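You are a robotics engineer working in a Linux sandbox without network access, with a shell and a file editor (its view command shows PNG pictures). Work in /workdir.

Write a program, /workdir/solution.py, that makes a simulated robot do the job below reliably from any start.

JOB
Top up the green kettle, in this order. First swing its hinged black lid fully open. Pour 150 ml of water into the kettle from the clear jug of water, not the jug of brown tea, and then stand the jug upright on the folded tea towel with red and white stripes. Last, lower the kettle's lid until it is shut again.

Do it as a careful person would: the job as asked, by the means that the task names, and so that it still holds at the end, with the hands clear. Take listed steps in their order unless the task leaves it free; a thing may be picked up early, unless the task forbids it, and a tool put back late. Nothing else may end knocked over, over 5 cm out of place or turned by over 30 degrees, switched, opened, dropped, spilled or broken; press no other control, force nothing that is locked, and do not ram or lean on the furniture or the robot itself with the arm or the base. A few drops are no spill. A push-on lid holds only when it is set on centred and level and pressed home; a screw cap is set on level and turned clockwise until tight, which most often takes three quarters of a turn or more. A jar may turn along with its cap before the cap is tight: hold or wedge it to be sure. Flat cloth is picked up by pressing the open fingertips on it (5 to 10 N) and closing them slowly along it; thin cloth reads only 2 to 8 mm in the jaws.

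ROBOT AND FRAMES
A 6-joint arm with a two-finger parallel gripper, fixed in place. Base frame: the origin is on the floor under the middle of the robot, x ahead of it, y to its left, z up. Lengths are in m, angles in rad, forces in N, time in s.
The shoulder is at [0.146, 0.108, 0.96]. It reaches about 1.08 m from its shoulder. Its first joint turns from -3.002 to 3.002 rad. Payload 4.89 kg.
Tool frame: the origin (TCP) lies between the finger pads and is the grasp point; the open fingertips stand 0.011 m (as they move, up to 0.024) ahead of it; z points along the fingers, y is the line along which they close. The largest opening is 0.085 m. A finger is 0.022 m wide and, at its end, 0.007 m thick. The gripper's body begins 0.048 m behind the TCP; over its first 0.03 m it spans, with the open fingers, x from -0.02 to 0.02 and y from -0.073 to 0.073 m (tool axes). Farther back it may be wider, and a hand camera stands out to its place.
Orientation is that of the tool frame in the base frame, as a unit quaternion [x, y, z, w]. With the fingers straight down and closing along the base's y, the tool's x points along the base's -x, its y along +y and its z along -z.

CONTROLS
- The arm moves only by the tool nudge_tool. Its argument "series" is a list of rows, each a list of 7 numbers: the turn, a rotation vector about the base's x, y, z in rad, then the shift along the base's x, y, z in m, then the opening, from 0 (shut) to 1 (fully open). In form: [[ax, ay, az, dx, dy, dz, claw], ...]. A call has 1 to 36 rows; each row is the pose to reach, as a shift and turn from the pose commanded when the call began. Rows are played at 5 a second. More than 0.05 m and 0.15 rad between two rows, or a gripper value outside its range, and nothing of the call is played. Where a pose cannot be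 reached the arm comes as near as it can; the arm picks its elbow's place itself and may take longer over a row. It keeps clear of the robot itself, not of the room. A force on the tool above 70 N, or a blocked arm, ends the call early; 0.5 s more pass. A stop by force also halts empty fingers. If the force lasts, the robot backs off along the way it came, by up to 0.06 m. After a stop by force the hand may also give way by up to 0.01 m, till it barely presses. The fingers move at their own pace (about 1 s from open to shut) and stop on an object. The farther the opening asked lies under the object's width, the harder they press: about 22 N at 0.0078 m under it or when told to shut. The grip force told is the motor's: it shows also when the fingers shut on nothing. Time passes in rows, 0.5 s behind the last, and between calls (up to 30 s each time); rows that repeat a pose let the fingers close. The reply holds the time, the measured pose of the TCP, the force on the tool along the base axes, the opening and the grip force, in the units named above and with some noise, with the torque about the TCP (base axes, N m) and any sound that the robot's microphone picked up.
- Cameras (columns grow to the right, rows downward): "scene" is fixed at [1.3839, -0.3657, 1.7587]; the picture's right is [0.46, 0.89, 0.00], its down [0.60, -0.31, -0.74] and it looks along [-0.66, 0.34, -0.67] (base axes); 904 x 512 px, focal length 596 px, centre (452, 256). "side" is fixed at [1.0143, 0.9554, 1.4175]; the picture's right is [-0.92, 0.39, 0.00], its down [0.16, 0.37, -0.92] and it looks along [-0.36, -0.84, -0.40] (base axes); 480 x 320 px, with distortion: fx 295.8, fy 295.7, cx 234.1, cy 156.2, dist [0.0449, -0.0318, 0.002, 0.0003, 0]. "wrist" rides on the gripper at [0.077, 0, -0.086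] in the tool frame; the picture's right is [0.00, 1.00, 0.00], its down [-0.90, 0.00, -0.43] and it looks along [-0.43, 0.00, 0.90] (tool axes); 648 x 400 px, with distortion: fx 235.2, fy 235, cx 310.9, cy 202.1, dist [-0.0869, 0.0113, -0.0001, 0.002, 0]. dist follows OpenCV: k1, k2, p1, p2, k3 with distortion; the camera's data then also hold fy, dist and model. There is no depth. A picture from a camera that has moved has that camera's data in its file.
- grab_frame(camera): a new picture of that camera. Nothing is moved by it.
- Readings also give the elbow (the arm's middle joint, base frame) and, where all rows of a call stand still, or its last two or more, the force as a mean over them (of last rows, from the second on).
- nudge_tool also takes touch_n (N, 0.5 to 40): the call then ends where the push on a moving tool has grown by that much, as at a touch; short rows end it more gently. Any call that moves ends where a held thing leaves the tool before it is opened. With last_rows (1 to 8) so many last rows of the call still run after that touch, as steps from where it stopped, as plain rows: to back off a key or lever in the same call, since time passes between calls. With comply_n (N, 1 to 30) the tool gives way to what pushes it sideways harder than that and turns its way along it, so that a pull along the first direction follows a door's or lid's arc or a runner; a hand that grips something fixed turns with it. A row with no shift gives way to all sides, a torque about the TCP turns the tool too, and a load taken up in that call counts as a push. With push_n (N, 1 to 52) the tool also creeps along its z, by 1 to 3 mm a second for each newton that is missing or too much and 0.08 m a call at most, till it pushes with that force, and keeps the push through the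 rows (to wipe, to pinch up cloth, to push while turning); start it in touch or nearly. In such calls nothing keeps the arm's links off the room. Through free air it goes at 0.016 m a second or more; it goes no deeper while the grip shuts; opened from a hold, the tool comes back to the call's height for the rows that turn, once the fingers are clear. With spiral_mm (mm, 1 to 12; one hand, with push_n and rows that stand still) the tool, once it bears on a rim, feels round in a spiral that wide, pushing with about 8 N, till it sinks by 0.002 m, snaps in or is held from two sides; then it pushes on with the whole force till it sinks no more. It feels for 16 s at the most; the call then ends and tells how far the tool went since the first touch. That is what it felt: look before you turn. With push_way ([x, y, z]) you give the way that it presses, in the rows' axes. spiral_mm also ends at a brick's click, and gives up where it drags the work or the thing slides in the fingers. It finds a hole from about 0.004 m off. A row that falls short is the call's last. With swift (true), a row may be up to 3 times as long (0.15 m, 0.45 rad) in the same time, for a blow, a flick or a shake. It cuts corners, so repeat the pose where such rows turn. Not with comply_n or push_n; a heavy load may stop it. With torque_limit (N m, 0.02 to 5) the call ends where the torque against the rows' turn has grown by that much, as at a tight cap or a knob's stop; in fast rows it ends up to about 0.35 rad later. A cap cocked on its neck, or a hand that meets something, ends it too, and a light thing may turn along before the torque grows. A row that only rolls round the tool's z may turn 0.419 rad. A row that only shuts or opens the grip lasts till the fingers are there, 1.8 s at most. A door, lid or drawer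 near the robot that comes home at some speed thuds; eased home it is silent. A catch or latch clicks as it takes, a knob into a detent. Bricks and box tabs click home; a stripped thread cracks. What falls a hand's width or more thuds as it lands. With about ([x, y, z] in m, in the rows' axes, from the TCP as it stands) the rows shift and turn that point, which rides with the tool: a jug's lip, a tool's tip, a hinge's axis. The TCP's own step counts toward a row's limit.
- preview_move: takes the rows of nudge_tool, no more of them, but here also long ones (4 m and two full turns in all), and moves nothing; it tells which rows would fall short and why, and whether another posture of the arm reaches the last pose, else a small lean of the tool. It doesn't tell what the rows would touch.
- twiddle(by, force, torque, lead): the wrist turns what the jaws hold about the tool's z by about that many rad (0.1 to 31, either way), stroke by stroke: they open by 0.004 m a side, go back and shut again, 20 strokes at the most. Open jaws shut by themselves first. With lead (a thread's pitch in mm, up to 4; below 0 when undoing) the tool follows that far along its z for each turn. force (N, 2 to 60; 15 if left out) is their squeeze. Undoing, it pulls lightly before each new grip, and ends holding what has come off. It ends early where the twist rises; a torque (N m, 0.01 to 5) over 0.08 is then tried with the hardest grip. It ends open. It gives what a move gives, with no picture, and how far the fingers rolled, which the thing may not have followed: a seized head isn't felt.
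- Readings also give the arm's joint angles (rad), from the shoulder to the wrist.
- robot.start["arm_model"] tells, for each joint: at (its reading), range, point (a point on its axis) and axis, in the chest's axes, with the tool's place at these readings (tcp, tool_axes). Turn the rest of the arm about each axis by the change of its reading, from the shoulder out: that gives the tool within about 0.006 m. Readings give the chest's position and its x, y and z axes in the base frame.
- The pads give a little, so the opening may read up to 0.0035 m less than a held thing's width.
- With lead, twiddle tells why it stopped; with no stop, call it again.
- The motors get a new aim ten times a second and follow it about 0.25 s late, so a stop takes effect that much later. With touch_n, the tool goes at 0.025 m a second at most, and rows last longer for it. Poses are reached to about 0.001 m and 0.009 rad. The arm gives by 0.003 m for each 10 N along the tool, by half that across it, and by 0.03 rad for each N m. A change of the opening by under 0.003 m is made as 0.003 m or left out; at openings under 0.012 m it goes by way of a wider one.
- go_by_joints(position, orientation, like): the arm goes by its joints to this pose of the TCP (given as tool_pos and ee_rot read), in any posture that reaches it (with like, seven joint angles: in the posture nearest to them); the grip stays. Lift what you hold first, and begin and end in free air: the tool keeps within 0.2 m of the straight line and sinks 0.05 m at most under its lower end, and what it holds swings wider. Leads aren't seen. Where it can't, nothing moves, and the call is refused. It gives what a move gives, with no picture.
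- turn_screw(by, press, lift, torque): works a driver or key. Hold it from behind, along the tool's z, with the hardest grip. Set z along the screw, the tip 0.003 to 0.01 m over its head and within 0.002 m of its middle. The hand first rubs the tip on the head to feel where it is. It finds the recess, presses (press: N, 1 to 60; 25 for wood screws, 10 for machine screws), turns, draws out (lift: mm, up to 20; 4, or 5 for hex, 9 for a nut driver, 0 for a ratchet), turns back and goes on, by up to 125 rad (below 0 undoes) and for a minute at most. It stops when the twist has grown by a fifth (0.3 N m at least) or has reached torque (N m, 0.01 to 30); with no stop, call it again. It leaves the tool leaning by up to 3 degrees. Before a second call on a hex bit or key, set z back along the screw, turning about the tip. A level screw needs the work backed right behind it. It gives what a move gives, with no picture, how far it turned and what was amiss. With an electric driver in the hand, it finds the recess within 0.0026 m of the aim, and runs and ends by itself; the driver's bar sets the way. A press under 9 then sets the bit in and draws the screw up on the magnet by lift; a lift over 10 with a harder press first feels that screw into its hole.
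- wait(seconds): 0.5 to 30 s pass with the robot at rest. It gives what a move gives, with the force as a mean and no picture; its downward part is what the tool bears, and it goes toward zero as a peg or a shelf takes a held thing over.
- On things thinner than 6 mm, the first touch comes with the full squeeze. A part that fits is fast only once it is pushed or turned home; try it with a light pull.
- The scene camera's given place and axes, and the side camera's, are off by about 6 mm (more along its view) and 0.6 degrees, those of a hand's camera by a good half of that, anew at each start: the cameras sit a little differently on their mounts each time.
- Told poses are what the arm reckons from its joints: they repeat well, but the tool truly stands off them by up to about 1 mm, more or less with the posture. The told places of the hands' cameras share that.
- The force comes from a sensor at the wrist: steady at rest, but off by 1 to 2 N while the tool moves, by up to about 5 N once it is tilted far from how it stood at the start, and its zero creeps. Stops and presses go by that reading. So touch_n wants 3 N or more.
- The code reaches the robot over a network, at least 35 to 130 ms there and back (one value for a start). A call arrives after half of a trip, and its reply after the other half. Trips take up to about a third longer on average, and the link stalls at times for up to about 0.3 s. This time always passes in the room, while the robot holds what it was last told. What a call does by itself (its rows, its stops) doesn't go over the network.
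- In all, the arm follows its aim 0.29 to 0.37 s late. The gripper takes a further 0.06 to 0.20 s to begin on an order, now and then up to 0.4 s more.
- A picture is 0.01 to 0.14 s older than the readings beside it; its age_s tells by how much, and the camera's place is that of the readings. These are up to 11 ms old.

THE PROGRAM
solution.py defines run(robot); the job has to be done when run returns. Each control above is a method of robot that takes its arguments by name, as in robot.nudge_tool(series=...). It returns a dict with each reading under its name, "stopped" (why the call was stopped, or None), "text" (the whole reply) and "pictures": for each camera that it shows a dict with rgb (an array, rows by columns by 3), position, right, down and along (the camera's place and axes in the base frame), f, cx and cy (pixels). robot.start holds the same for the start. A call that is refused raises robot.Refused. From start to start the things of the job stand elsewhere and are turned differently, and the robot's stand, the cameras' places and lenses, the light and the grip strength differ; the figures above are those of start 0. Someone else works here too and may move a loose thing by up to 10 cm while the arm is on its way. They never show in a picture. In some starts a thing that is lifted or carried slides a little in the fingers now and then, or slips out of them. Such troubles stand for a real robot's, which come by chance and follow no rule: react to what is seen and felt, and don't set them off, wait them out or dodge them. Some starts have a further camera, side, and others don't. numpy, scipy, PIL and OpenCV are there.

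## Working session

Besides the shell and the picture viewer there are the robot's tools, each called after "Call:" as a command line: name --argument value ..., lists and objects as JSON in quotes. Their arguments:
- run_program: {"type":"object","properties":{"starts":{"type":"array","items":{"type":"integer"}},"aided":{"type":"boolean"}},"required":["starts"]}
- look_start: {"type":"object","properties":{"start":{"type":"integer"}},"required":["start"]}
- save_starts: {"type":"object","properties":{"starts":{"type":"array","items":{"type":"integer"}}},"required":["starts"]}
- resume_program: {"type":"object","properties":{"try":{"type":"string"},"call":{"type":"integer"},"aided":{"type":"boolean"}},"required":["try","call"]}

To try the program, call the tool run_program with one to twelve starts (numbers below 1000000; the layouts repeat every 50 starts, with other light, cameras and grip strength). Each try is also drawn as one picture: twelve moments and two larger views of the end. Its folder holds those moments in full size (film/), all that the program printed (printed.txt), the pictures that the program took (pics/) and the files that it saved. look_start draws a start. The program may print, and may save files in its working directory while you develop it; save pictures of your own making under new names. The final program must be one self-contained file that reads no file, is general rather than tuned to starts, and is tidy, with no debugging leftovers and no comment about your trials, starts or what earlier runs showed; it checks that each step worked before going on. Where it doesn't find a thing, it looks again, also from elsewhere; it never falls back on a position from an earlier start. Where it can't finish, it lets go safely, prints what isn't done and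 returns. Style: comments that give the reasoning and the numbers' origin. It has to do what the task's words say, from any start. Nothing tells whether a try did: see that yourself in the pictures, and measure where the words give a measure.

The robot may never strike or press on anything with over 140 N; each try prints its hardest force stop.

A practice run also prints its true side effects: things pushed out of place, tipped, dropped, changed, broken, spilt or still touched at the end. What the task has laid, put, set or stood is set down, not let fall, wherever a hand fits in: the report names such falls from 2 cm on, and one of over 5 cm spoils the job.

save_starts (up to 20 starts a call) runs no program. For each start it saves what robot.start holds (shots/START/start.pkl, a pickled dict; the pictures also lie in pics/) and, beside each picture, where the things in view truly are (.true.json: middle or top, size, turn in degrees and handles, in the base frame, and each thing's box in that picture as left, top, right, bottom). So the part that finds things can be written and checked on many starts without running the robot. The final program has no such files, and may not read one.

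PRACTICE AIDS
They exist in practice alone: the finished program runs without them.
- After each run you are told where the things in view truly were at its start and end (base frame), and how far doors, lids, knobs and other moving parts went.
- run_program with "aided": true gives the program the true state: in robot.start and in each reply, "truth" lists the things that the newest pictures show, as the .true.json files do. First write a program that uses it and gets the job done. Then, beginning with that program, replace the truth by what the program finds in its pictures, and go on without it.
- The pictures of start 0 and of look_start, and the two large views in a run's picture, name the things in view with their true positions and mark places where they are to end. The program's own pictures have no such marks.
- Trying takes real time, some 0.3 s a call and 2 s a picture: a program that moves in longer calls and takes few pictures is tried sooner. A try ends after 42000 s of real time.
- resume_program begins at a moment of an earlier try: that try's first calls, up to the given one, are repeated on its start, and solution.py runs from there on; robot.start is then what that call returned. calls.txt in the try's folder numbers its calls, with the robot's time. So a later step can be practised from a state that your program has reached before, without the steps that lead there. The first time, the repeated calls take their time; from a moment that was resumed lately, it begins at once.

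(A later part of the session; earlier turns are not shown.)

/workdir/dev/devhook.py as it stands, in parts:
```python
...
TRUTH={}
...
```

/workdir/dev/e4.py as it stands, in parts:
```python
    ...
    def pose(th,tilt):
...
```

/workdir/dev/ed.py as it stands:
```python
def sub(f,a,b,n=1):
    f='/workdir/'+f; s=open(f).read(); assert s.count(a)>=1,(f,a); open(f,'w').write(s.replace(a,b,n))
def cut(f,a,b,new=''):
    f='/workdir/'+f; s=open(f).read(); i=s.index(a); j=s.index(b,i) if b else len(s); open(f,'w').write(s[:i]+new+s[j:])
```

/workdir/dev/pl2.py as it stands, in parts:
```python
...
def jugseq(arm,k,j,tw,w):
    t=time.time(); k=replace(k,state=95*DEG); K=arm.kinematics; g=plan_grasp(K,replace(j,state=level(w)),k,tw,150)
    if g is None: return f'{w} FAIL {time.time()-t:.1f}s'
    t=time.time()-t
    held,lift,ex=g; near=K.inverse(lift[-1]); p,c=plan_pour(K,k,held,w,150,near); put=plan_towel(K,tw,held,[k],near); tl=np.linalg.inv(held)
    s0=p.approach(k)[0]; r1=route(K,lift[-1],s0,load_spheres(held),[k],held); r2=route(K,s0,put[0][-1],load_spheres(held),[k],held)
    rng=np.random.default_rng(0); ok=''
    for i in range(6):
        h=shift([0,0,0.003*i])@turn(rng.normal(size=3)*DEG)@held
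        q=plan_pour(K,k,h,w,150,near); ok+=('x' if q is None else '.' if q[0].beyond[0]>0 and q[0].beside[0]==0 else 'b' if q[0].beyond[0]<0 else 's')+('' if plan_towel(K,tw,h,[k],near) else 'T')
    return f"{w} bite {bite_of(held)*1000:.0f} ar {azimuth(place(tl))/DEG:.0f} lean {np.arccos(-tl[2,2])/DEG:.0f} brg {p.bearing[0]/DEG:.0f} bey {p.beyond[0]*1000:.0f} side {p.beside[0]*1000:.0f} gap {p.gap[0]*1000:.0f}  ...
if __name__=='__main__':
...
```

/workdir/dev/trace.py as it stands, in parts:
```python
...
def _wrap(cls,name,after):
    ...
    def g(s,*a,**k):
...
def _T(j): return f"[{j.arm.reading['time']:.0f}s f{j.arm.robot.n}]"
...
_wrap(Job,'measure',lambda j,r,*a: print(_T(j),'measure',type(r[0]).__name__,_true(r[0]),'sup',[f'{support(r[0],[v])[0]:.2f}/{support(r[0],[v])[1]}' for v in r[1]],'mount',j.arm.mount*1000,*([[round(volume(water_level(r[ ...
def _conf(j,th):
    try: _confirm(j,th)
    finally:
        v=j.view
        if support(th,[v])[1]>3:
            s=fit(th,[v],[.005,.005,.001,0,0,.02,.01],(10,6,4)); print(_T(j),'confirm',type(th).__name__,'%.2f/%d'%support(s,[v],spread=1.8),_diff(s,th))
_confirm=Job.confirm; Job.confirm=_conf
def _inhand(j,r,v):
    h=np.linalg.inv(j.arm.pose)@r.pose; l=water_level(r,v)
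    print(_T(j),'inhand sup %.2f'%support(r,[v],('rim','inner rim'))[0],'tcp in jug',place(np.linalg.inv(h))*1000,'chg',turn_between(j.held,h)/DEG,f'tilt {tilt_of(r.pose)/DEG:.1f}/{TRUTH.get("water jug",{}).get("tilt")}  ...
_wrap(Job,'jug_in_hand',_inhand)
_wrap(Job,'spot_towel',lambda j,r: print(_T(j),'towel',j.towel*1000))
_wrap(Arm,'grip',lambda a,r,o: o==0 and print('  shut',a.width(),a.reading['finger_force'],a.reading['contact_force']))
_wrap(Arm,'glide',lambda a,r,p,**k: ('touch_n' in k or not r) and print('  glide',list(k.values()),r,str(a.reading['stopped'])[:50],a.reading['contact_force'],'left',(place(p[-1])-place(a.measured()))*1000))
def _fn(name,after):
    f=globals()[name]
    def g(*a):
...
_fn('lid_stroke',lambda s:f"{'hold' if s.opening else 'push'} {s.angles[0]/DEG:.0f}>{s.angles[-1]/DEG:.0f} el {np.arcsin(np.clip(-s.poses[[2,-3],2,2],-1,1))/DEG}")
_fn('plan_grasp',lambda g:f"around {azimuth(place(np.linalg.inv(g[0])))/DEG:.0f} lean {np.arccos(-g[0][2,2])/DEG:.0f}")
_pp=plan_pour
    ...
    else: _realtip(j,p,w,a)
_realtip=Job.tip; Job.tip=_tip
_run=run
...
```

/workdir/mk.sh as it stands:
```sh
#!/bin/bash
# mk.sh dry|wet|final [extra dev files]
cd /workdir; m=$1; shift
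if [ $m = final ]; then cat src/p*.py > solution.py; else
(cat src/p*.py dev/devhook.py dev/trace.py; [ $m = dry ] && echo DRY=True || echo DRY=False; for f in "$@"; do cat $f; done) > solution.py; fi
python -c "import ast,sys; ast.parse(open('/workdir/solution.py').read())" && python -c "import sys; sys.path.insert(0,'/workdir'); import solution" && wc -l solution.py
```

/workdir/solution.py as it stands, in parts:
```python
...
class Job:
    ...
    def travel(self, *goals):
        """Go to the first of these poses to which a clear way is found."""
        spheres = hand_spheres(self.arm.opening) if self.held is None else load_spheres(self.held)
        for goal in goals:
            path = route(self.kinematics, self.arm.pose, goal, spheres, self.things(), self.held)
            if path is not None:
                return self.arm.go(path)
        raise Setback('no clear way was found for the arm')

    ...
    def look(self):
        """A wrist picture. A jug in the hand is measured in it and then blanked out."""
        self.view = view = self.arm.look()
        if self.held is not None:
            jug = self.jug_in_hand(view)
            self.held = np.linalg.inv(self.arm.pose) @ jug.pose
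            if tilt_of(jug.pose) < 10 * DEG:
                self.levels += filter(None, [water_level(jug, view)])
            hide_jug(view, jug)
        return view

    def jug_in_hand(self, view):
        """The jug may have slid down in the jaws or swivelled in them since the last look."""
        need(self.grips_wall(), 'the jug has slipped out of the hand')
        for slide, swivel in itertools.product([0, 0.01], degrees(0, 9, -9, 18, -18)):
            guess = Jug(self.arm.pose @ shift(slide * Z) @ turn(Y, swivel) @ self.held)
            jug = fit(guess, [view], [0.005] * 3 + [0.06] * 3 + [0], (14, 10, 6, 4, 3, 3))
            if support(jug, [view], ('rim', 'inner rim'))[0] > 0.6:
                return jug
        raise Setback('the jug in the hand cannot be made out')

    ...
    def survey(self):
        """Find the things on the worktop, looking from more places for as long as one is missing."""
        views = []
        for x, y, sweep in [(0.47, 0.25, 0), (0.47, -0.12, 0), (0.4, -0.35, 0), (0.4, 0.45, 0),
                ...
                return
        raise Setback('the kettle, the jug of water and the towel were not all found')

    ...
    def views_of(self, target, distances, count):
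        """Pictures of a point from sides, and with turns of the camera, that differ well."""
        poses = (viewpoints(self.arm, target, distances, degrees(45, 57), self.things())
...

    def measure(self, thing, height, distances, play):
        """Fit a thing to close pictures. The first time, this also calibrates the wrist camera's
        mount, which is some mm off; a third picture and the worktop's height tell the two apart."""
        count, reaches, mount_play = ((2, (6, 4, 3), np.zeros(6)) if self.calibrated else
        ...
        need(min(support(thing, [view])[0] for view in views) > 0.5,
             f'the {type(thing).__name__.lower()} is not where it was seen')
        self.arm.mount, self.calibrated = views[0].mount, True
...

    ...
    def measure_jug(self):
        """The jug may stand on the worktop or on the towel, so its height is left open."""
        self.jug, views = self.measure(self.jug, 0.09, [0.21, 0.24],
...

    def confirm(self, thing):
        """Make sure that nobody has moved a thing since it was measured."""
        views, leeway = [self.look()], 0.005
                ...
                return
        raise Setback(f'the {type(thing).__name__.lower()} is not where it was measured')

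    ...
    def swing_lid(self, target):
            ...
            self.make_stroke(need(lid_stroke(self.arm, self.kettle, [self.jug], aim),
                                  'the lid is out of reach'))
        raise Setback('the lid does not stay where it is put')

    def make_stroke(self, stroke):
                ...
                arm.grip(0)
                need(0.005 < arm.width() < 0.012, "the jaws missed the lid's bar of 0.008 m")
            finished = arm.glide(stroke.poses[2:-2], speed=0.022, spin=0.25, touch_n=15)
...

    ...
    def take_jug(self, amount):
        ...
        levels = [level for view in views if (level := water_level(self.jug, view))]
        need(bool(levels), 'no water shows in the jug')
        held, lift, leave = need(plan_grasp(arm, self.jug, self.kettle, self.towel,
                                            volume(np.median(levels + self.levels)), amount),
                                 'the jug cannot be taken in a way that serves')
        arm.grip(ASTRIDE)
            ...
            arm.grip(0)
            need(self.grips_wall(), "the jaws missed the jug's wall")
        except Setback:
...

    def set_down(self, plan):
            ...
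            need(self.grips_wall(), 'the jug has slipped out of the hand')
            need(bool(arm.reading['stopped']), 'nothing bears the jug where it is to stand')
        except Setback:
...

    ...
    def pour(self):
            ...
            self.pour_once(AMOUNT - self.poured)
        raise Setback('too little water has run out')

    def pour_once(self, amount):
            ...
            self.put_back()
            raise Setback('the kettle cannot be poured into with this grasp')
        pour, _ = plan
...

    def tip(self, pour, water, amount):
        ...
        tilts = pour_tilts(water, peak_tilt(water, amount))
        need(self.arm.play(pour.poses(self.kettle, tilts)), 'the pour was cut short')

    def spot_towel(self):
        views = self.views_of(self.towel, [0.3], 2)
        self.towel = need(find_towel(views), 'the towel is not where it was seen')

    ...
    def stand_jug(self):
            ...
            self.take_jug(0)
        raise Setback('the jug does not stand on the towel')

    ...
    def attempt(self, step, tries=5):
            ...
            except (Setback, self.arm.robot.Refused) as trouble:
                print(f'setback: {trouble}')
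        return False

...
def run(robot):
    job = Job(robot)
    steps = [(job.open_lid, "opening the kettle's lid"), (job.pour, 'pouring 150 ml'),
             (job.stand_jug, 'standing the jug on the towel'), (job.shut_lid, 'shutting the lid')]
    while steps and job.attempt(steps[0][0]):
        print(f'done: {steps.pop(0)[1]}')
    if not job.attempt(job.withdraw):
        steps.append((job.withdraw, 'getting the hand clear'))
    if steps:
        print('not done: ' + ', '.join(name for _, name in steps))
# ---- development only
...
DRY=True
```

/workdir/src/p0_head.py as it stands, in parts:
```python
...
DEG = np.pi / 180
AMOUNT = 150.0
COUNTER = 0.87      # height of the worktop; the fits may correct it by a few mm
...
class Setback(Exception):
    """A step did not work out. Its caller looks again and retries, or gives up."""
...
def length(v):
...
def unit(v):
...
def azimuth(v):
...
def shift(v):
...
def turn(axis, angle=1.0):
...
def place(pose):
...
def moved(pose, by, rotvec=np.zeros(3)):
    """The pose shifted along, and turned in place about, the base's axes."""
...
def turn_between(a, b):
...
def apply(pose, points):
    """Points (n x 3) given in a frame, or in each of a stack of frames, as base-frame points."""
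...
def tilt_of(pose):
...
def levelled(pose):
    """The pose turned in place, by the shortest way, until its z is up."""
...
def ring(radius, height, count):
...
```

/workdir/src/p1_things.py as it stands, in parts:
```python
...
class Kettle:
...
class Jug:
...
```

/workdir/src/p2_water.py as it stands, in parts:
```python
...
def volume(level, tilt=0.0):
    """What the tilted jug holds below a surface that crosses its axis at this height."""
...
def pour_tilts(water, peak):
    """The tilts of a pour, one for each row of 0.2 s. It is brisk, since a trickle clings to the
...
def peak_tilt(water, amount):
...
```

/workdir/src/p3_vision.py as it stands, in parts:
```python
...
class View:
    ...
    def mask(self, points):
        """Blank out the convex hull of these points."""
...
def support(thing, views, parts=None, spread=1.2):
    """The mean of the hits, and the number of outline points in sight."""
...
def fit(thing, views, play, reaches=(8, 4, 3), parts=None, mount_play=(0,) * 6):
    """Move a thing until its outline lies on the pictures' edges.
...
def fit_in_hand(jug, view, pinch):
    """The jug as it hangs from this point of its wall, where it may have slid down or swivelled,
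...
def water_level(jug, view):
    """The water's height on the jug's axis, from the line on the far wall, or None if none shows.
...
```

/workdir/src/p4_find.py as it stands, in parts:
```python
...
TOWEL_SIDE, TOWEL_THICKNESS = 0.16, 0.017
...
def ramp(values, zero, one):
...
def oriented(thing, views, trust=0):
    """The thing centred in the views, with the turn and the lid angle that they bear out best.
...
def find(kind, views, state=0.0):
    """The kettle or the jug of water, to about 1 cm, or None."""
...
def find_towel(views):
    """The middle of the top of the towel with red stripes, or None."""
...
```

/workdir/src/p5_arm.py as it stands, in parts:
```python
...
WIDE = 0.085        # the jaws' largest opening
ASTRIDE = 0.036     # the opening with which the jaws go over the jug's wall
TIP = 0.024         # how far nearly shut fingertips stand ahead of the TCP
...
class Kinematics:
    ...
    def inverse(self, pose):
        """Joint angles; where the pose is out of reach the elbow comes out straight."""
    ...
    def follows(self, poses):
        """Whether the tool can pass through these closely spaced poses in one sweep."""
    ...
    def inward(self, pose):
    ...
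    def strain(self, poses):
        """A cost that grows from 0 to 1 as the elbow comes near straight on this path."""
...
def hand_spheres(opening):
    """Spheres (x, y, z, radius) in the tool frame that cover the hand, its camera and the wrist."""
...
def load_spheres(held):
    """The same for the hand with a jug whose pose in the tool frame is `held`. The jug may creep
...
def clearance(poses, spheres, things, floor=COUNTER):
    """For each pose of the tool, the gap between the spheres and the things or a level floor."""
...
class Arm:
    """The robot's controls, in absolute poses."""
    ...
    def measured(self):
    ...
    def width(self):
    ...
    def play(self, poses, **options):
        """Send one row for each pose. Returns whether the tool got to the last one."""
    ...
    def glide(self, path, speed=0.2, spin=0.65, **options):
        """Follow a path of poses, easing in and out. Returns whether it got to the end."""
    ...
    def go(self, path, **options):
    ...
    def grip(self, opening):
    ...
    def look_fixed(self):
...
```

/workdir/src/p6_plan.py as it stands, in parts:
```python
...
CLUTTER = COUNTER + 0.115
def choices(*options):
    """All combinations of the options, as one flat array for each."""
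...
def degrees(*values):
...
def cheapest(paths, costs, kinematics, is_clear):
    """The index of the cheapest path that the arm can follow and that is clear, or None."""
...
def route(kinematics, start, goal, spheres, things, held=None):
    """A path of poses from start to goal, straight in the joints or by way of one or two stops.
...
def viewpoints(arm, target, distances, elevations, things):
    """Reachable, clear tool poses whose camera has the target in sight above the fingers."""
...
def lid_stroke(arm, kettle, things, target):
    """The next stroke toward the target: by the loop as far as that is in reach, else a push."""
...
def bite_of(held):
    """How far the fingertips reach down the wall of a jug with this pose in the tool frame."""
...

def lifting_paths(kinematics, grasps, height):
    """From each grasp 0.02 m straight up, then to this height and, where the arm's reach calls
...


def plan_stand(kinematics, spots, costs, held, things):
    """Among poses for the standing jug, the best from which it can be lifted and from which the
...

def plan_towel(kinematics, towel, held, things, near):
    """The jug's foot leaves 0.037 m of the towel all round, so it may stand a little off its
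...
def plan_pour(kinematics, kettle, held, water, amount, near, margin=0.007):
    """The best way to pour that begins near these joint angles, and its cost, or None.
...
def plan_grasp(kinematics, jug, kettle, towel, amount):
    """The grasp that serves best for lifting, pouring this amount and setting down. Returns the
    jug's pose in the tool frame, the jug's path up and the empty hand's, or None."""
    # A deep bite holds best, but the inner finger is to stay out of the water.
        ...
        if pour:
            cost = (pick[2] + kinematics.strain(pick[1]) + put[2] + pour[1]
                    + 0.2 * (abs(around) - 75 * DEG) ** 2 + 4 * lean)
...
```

```bash
cd /workdir && cat > src/p7_job.py <<'E'
# ---------------------------------------------------------------------------------------------
# The job
# ---------------------------------------------------------------------------------------------

def need(condition, trouble):
    if not condition:
        raise Setback(trouble)


def hide_jug(views, jug):
    body = np.concatenate([ring(Jug.FOOT_RADIUS + 0.003, -0.002, 24),
                           ring(Jug.RIM_RADIUS + 0.003, Jug.HEIGHT, 24)])
    handle = np.concatenate([Jug.HANDLE + 0.007 * (X + side * Y + Z) for side in (1, -1)])
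    for view, part in itertools.product(views, (body, handle)):
        view.mask(apply(jug.pose, part))


class Job:
    SHORTFALL = 10.0        # a smaller one is within what a further pour would miss by
    FIRM_BITE = 0.026       # the jug sags from 0.01 m down, and may slide by 0.016 m at once

    def __init__(self, robot):
        self.arm = Arm(robot)
        self.kinematics = self.arm.kinematics
        self.kettle = self.jug = self.towel = None      # as last seen standing
        self.calibrated = False
        self.kettle_exact = False   # whether the kettle was measured since the last survey
        self.held = None            # the jug's pose in the tool frame, while it is in the hand
        self.firm = False           # whether the last look showed it sitting well there
        self.water = None           # what the jug is expected to hold
        self.readings = []          # what it was seen to hold, in the hand, since the last pour
        self.filled = None          # what it held before the first pour

    # Getting about

    def things(self):
        return [thing for thing in (self.kettle, self.jug if self.held is None else None) if thing]

    def travel(self, *goals):
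        """Go to the first of these poses to which a clear way is found."""
        spheres = hand_spheres(self.arm.opening) if self.held is None else load_spheres(self.held)
        for goal in goals:
            path = route(self.kinematics, self.arm.pose, goal, spheres, self.things(), self.held)
            if path is not None:
                return self.arm.go(path)
        raise Setback('no clear way was found for the arm')

    # Looking

    def grips_wall(self):
        """Flat pads on the curved wall of 0.003 m read up to about twice that."""
        return 0.002 < self.arm.width() < 0.0095

    def look(self):
        """A wrist picture. A jug in the hand is measured in it and then blanked out."""
        arm = self.arm
        view = arm.look()
        if self.held is not None:
            need(self.grips_wall(), 'the jug has slipped out of the hand')
            jug, share = fit_in_hand(Jug(arm.pose @ self.held), view,
                                     place(arm.pose @ shift(TIP / 2 * Z)))
            if share > 0.55:
                self.held = np.linalg.inv(arm.pose) @ jug.pose
                if tilt_of(jug.pose) < 10 * DEG and (level := water_level(jug, view)):
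                    self.readings.append(volume(level, tilt_of(jug.pose)))
            self.firm = share > 0.55 and bite_of(self.held) > self.FIRM_BITE
            hide_jug([view], Jug(arm.pose @ self.held))
        return view

    def survey(self):
        """Find the things on the worktop, looking from more places for as long as one is missing."""
        views, self.kettle_exact = [], False
        for x, y in [(0.47, 0.25), (0.47, -0.12), (0.4, -0.35), (0.4, 0.45), (0.53, 0.05)]:
            # From here the camera looks down by 40 degrees and the hand clears the open lid.
            camera = shift([x, y, COUNTER + 0.48]) @ turn(Z, np.pi / 2) @ turn(X, 130 * DEG)
            self.travel(camera @ np.linalg.inv(self.arm.camera))
            self.arm.grip(WIDE)
            views.append(self.look())
            if len(views) > 1 and self.locate(views[-3:] + self.arm.look_fixed()):
                return
        raise Setback('the kettle, the jug of water and the towel were not all found')

    def locate(self, views):
        kettle = find(Kettle, views, self.kettle.state if self.kettle else 0.0)
        jug = find(Jug, views)
        if jug:
            hide_jug(views, jug)
        towel = find_towel(views)
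        self.kettle, self.jug = kettle or self.kettle, jug or self.jug
        self.towel = self.towel if towel is None else towel
        return kettle and jug and towel is not None

    def views_of(self, target, distances, count):
        """Pictures of a point from sides, and with turns of the camera, that differ well."""
        poses = viewpoints(self.arm, target, distances, degrees(45, 57), self.things())
        joints, sights = self.kinematics.inverse(poses), unit(place(poses @ self.arm.camera) - target)
        views, sameness = [], 0
        for _ in range(count):
            costs = sameness + abs(joints - self.arm.joints()) @ [1, 1, 1, 0.7, 0.7, 0.5]
            self.travel(*poses[np.argsort(costs)[:12]])
            self.arm.grip(WIDE)
            views.append(self.look())
            sameness += 6 * ramp(length(sights - unit(place(views[-1].told) - target)), 0.7, 0)
            if not self.calibrated:
                sameness += 6 * ramp(length(turn_between(self.arm.pose, poses)), 1.5, 0)
        return views

    def measure(self, thing, height, distances, play):
        """Fit a thing to close pictures. The first time, this also calibrates the wrist camera's
        mount, which is some mm off; a third picture and the worktop's height tell the two apart."""
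        count, reaches, mount_play = ((2, (6, 4, 3), np.zeros(6)) if self.calibrated else
                                      (3, (14, 8, 4, 3), np.repeat([0.005, 0.006], 3)))
        views = self.views_of(place(thing.pose) + height * Z, distances, count)
        thing = fit(oriented(thing, views, 25), views, play, reaches, mount_play=mount_play)
        need(min(support(thing, [view])[0] for view in views) > 0.5,
             f'the {type(thing).__name__.lower()} is not where it was seen')
        self.arm.mount, self.calibrated = views[0].mount, True
        return thing, views

    def measure_kettle(self):
        self.kettle, _ = self.measure(self.kettle, 0.15 + 0.04 * np.sin(self.kettle.state),
                                      [0.25, 0.29], [0.01, 0.01, 0.001, 0, 0, 0.08, 0.08])
        self.kettle_exact = True

    def measure_jug(self):
        """The jug may stand on the worktop or on the towel, so its height is left open."""
        jug, views = self.measure(self.jug, 0.09, [0.21, 0.24],
                                  [0.01, 0.01, 0.01, 0.02, 0.02, 0.08, 0])
        levels = [level for view in views if (level := water_level(jug, view))]
        # Only water is greener than the dry wall, so this also tells it from tea.
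        need(levels or self.filled, 'no water shows in the jug')
        self.jug = replace(jug, state=np.mean(levels or jug.state))
        return views

    def confirm(self, thing):
        """Make sure that nobody has moved a thing since it was measured."""
        views, leeway = [self.look()], 0.005
        if support(thing, views)[1] < 30:
            views, leeway = self.arm.look_fixed(), 0.025    # those cameras may be 2 cm off
        for view in views:
            seen = fit(thing, [view], [leeway, leeway, 0.001, 0, 0, 0.02, 0.01], (10, 6, 4))
            if (support(seen, [view], spread=1.8)[0] > 0.5
                    and length(place(seen.pose) - place(thing.pose)) < leeway):
                return
        raise Setback(f'the {type(thing).__name__.lower()} is not where it was measured')

    # The lid

    def swing_lid(self, target):
        for _ in range(4):
            self.measure_kettle()
            to_go = (target - self.kettle.state) * (1 if target else -1)
            if to_go < 1.5 * DEG:
                return
            # Two degrees past the end make up for the play of the bar in the jaws.
            stroke = lid_stroke(self.arm, self.kettle, [self.jug], target + (2 if target else -2) * DEG)
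            need(stroke, 'the lid is out of reach')
            self.make_stroke(stroke)
        raise Setback('the lid does not stay where it is put')

    def make_stroke(self, stroke):
        arm = self.arm
        arm.grip(stroke.opening)
        self.travel(stroke.poses[0])
        self.confirm(self.kettle)
        finished = False
        try:
            arm.go(stroke.poses[1:2], speed=0.025, touch_n=5)
            self.confirm(self.kettle)
            if stroke.opening:
                arm.grip(0)
                need(0.005 < arm.width() < 0.012, "the jaws missed the lid's bar of 0.008 m")
            finished = arm.glide(stroke.poses[2:-2], speed=0.022, spin=0.25, touch_n=15)
            self.kettle = replace(self.kettle, state=np.clip(stroke.angles[-1], 0, Kettle.OPEN))
        finally:
            arm.grip(stroke.opening)
            arm.glide(stroke.poses[-2:] if finished else [arm.pose @ shift(-0.045 * Z)], speed=0.06)

    def open_lid(self):
        self.swing_lid(Kettle.OPEN)

    def shut_lid(self):
        self.swing_lid(0.0)

    # Taking the jug and setting it down

    def take_jug(self, amount):
        """Lift the jug, as just measured, in a grasp with which this amount can be poured."""
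        arm = self.arm
        plan = plan_grasp(self.kinematics, self.jug, self.kettle, self.towel, amount)
        need(plan, 'the jug cannot be taken in a way that serves')
        held, lift, leave = plan
        arm.grip(ASTRIDE)
        self.travel(leave[-1])
        self.confirm(self.jug)
        try:
            arm.go(leave[::-1], speed=0.025, touch_n=5)
            self.confirm(self.jug)
            arm.grip(0)
            need(self.grips_wall(), "the jaws missed the jug's wall")
        except Setback:
            arm.grip(ASTRIDE)
            arm.glide(leave[-1:], speed=0.06)
            raise
        self.held = held
        # The hold is checked while the jug is still too low to come to harm.
        arm.go([moved(arm.pose, 0.012 * Z)], speed=0.03)
        self.look()
        if not self.firm:
            self.land(self.jug.pose)
            raise Setback('the jug does not sit firmly in the hand')
        arm.go(lift[1:], speed=0.1)

    def land(self, spot):
        """Lower the jug toward this pose until something bears it, let go and draw the hand out."""
        arm = self.arm
        arm.glide([moved(spot, -0.009 * Z) @ np.linalg.inv(self.held)], speed=0.012, touch_n=4)
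        need(self.grips_wall(), 'the jug has slipped out of the hand')
        need(arm.reading['stopped'], 'nothing bears the jug where it is to stand')
        self.jug = replace(self.jug, pose=levelled(arm.pose @ self.held))
        self.let_go()

    def let_go(self):
        leave, _ = lifting_path(self.kinematics, self.arm.pose[None], bite_of(self.held) + 0.02)
        self.held = None
        self.arm.grip(ASTRIDE)
        self.arm.glide(leave[0], speed=0.05)

    def lower(self, lift):
        """Set the jug down by this path up. The last part is slow, as the jug may have slid."""
        self.arm.go([*lift[:2:-1], moved(lift[2], 0.01 * Z)], speed=0.08)
        self.land(lift[0] @ self.held)

    def put_back(self):
        """Stand the jug where it was taken from, or as near to that as the arm now reaches."""
        yaw, nearer = choices(degrees(0, 15, -15, 30, -30), [0, 0.01, 0.02])
        spots = moved(levelled(self.jug.pose) @ turn(Z, yaw),
                      nearer[:, None] * self.kinematics.inward(self.jug.pose))
        plan = plan_stand(self.kinematics, spots, 5 * abs(yaw) + 100 * nearer, self.held, self.things())
        need(plan, 'the jug cannot be put back')
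        self.travel(plan[0][-1])
        self.lower(plan[0])

    # The water

    def gauge(self):
        """What the jug in the hand holds. Readings agree within 3 ml, unless a wrong line is read."""
        amounts = [amount for amount in self.readings if abs(amount - self.water) < 40]
        need(amounts, 'the water line is not seen where it is expected')
        return np.median(amounts)

    def missing(self, water):
        return AMOUNT - (self.filled - water if self.filled else 0)

    def pour(self):
        if not self.kettle_exact:
            self.open_lid()
        self.measure_jug()
        self.water = volume(self.jug.state)
        self.take_jug(max(self.missing(self.water), self.SHORTFALL))
        for _ in range(4):
            if self.missing(self.gauge()) < self.SHORTFALL:
                print(f'{self.filled - self.gauge():.0f} ml poured')
                return
            self.pour_once()
        raise Setback('too little water has run out')

    def pour_once(self):
        arm, water = self.arm, self.gauge()
        plan = plan_pour(self.kinematics, self.kettle, self.held, water, self.missing(water),
                         arm.joints())
        need(plan, 'the kettle cannot be poured into with this grasp')
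        self.travel(plan[0].approach(self.kettle)[0])
        self.confirm(self.kettle)
        need(self.firm, 'the jug has slid in the hand')
        approach = replace(plan[0], held=self.held).approach(self.kettle)
        try:
            arm.go(approach, speed=0.12, spin=0.4)
            # The jug's weight now turns it the other way in the jaws, so it is measured again.
            self.confirm(self.kettle)
            need(self.firm, 'the jug has slid in the hand')
            self.tip(replace(plan[0], held=self.held))
        finally:
            reached = length(place(approach) - place(arm.pose)).argmin()
            arm.glide(approach[reached::-1], speed=0.12, spin=0.4)
        self.look()
        if self.missing(self.gauge()) > self.SHORTFALL:
            self.look()         # the water may have been swaying

    def tip(self, pour):
        water = self.gauge()
        amount = self.missing(water)
        self.filled, self.water, self.readings = self.filled or water, water - amount, []
        tilts = pour_tilts(water, peak_tilt(water, amount))
        need(self.arm.play(pour.poses(self.kettle, tilts)), 'the pour was cut short')

    # The towel

    def carry_to_towel(self):
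        for _ in range(3):
            plan = plan_towel(self.kinematics, self.towel, self.held, self.things(), self.arm.joints())
            need(plan, 'the towel cannot be reached with this grasp')
            spot = plan[0][0] @ self.held
            self.travel(plan[0][-1])
            views = [self.look()] + self.arm.look_fixed()
            hide_jug(views, Jug(self.arm.pose @ self.held))
            towel = find_towel(views)
            need(towel is not None, 'the towel is not where it was seen')
            if length(towel - self.towel) < 0.025:      # past the jug it is seen no better than that
                return self.lower(plan[0] @ np.linalg.inv(plan[0][0]) @ spot @ np.linalg.inv(self.held))
            self.towel = towel
        raise Setback('the towel does not stay in its place')

    def stand_jug(self):
        for _ in range(3):
            if self.held is not None:
                self.carry_to_towel()
            views = self.measure_jug()
            hide_jug(views, self.jug)
            towel = find_towel(views)
            if towel is not None:
                self.towel, off = towel, length((place(self.jug.pose) - towel)[:2])
                if off < TOWEL_SIDE / 2 - Jug.FOOT_RADIUS and tilt_of(self.jug.pose) < 5 * DEG:
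                    return
            self.take_jug(0)
        raise Setback('the jug does not stand on the towel')

    # Setbacks

    def free_hand(self):
        if self.held is not None and self.grips_wall():
            self.put_back()
        elif self.held is not None:
            self.let_go()

    def attempt(self, step, tries=5):
        """After a setback, the hand is freed and everything is looked for anew."""
        for count in range(tries):
            try:
                if count or self.kettle is None:
                    self.free_hand()
                    self.survey()
                step()
                return True
            except (Setback, self.arm.robot.Refused) as trouble:
                print(f'setback: {trouble}')
        return False

    def withdraw(self):
        self.free_hand()
        self.travel(self.arm.home)


def run(robot):
    job = Job(robot)
    steps = [(job.open_lid, "opening the kettle's lid"), (job.pour, 'pouring 150 ml'),
             (job.stand_jug, 'standing the jug on the towel'), (job.shut_lid, 'shutting the lid')]
    while steps and job.attempt(steps[0][0]):
        print(f'done: {steps.pop(0)[1]}')
    if not job.attempt(job.withdraw, tries=1):
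        steps.append((job.withdraw, 'getting the hand clear'))
    if steps:
        print('not done: ' + ', '.join(name for _, name in steps))
E
```

```text
(no output)
```

```bash
cd /workdir/dev && python - <<'E'
from ed import *
P6='src/p6_plan.py'; P7='src/p7_job.py'
cut(P6,'def lifting_paths','def plan_towel','''def ways_up(kinematics, grasps, height, slants):
    """From each grasp 0.02 m straight up, then on to this height with the least of the slants
    toward the robot that its reach calls for. Returns the paths, and the slants or infinity."""
    share = np.array([0, 0, 0.33, 0.67, 1])[:, None]
    rise = np.array([0, 0.02, 0.02, 0.02, 0.02])[:, None] + share * (height - 0.02)
    back = np.array(slants)[:, None, None] * height * kinematics.inward(grasps)[:, None, None]
    paths = moved(grasps[:, None, None], share * back + rise * Z)
    slants = np.where(kinematics.follows(paths), slants, np.inf)
    return paths[np.arange(len(paths)), slants.argmin(1)], slants.min(1)


def ways_out(kinematics, grasps, held):
    """The same for the open jaws, which have little room while they are astride the wall."""
    return ways_up(kinematics, grasps, bite_of(held) + 0.02, [0, 0.1, 0.2])


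@dataclass
class Stand:
    """A way to lift the jug from a spot or, backward, to set it down there."""
    held: np.ndarray        # the jug's pose in the tool frame
    lift: np.ndarray        # the jug's poses, from standing to clear of the clutter
    leave: np.ndarray       # the empty hand's, from astride the wall to above the rim
    cost: float


def plan_stand(kinematics, spots, costs, held, things):
    """The best of these poses for the standing jug, or None."""
    grasps, spheres = spots @ np.linalg.inv(held), load_spheres(held)
    height = CLUTTER + 0.02 - place(spots)[0, 2]
    lifts, lift_slants = ways_up(kinematics, grasps, height, [0, 0.1, 0.25, 0.5, 0.8])
    exits, exit_slants = ways_out(kinematics, grasps, held)
    costs = costs + 0.6 * lift_slants + 3 * exit_slants
    best = cheapest(exits, costs, kinematics, lambda i: costs[i] < np.inf and min(
        clearance(lifts[i], spheres, things, 0).min(),
        clearance(exits[i], hand_spheres(ASTRIDE), things, 0).min()) > 0.008)
    return None if best is None else Stand(held, lifts[best] @ held, exits[best], costs[best])


''')
sub(P6,'''setting down. Returns the
    jug's pose in the tool frame, the jug's path up and the empty hand's, or None."""''','''setting down, or None."""''')
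cut(P6,"            cost = (pick[2]",None,'''            pick.cost += (kinematics.strain(pick.leave) + put.cost + pour[1]
                          + 0.2 * (abs(around) - 75 * DEG) ** 2 + 4 * lean)
            plans.append(pick)
    return min(plans, key=lambda plan: plan.cost, default=None)


''')
cut(P7,"    def take_jug","    # The water",'''    def holding(self, poses):
        """The tool's poses for these of the jug."""
        return poses @ np.linalg.inv(self.held)

    def take_jug(self, amount):
        """Lift the jug, as just measured, in a grasp with which this amount can be poured."""
        arm = self.arm
        stand = plan_grasp(self.kinematics, self.jug, self.kettle, self.towel, amount)
        need(stand, 'the jug cannot be taken in a way that serves')
        arm.grip(ASTRIDE)
        self.travel(stand.leave[-1])
        self.confirm(self.jug)
        try:
            arm.go(stand.leave[::-1], speed=0.025, touch_n=5)
            self.confirm(self.jug)
            arm.grip(0)
            need(self.grips_wall(), "the jaws missed the jug's wall")
        except Setback:
            arm.grip(ASTRIDE)
            arm.glide(stand.leave[-1:], speed=0.06)
            raise
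        self.held = stand.held
        arm.go([moved(arm.pose, 0.012 * Z)], speed=0.03)
        self.look()
        if not self.firm:
            self.land(self.jug.pose)
            raise Setback('the jug does not sit firmly in the hand')
        arm.go(self.holding(stand.lift[1:]), speed=0.1)

    def land(self, spot):
        """Lower the jug over this spot until something bears it, and let go."""
        arm = self.arm
        below = moved(spot, (COUNTER - 0.009 - place(spot)[2]) * Z)
        arm.glide(self.holding([moved(spot, 0.008 * Z), below]), speed=0.012, touch_n=4)
        need(self.grips_wall(), 'the jug has slipped out of the hand')
        need(arm.reading['stopped'], 'nothing bears the jug where it is to stand')
        self.jug = replace(self.jug, pose=levelled(arm.pose @ self.held))
        self.let_go()

    def let_go(self):
        paths, _ = ways_out(self.kinematics, self.arm.pose[None], self.held)
        self.held = None
        self.arm.grip(ASTRIDE)
        self.arm.glide(paths[0], speed=0.05)

    def lower(self, stand):
        """The last 0.03 m are felt for, since the jug may have slid since it was seen."""
        self.arm.go(self.holding([*stand.lift[:1:-1], moved(stand.lift[0], 0.03 * Z)]), speed=0.08)
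        self.land(stand.lift[0])

    def put_back(self):
        """Stand the jug where it was taken from, or as near to that as the arm now reaches."""
        yaw, nearer = choices(degrees(0, 15, -15, 30, -30), [0, 0.01, 0.02])
        spots = moved(levelled(self.jug.pose) @ turn(Z, yaw),
                      nearer[:, None] * self.kinematics.inward(self.jug.pose))
        stand = plan_stand(self.kinematics, spots, 5 * abs(yaw) + 100 * nearer, self.held, self.things())
        need(stand, 'the jug cannot be put back')
        self.travel(self.holding(stand.lift[-1]))
        self.lower(stand)

''')
cut(P7,"            plan = plan_towel(","            views = [self.look()] +",'''            stand = plan_towel(self.kinematics, self.towel, self.held, self.things(), self.arm.joints())
            need(stand, 'the towel cannot be reached with this grasp')
            self.travel(self.holding(stand.lift[-1]))
''')
sub(P7,"self.lower(plan[0] @ np.linalg.inv(plan[0][0]) @ spot @ np.linalg.inv(self.held))","self.lower(stand)")
T='dev/trace.py'
cut(T,"def _conf(j,th)","_wrap(Arm,'grip'",'''def _conf(j,th):
    try: _confirm(j,th)
    finally:
        v=j.view
        if support(th,[v])[1]>3:
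            s=fit(th,[v],[.005,.005,.001,0,0,.02,.01],(10,6,4)); print(_T(j),'confirm',type(th).__name__,'%.2f/%d'%support(s,[v],spread=1.8),'%.1f mm'%length((place(s.pose)-place(th.pose))*1000))
_confirm=Job.confirm; Job.confirm=_conf
_fih=fit_in_hand; _share=[0]
def fit_in_hand(*a):
    r=_fih(*a); _share[0]=r[1]; return r
def _looked(j,v):
    j.view=v
    if j.held is not None: print(_T(j),f'inhand {_share[0]:.2f} bite {bite_of(j.held)*1000:.1f} tilt {tilt_of(j.arm.pose@j.held)/DEG:.1f}/{TRUTH.get("water jug",{}).get("tilt")} w {j.arm.width()*1000:.1f} ml',np.array(j.readings[-1:]))
_wrap(Job,'look',_looked)
''')
cut(T,"_fn('plan_grasp'","_realtip=Job.tip",'''_fn('plan_grasp',lambda g:f"around {azimuth(place(np.linalg.inv(g.held)))/DEG:.0f} lean {np.arccos(-g.held[2,2])/DEG:.0f} bite {bite_of(g.held)*1000:.0f}")
_fn('find_towel',lambda t:t*1000)
def _tip(j,p):
    w=j.gauge(); a=j.missing(w)
    print(_T(j),f'TIP water {w:.1f} amount {a:.1f} brim {p.brim/DEG:.1f} peak {peak_tilt(w,a)/DEG:.2f} bearing {p.bearing/DEG} beyond {p.beyond*1000} beside {p.beside*1000} gap {p.gap*1000} short {p.short*1000}')
    if DRY: j.filled,j.water,j.readings=w+a,w,[]
    else: _realtip(j,p)
''')
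sub('dev/pl2.py',"held,lift,ex=g; near=K.inverse(lift[-1])","held=g.held; lift=g.lift@np.linalg.inv(held); near=K.inverse(lift[-1])")
sub('dev/pl2.py',"put[0][-1]","put.lift[-1]@tl"); sub('dev/pl2.py',"place(put[0][0]@held)","place(put.lift[0])")
E
python pl2.py 0 2; cd .. && ./mk.sh wet
```

```text
[(320, 61), (400, 74), (450, 82), (480, 87)]
0 320 bite 47 ar 100 lean 16 brg 230 bey 6 side 8 gap 24 c 1.49 off 0 rt 35 95 3.4s ss.s.. | 460 bite 39 ar -70 lean 16 brg 60 bey 6 side 0 gap 14 c 1.59 off 0 rt 141 158 4.4s ......
2 320 bite 48 ar 100 lean 4 brg 245 bey 6 side 0 gap 14 c 1.26 off 12 rt 16 31 1.9s s..sss | 460 bite 39 ar 100 lean 16 brg 255 bey 6 side 0 gap 14 c 0.86 off 0 rt 60 80 2.4s ......
1622 solution.py
```

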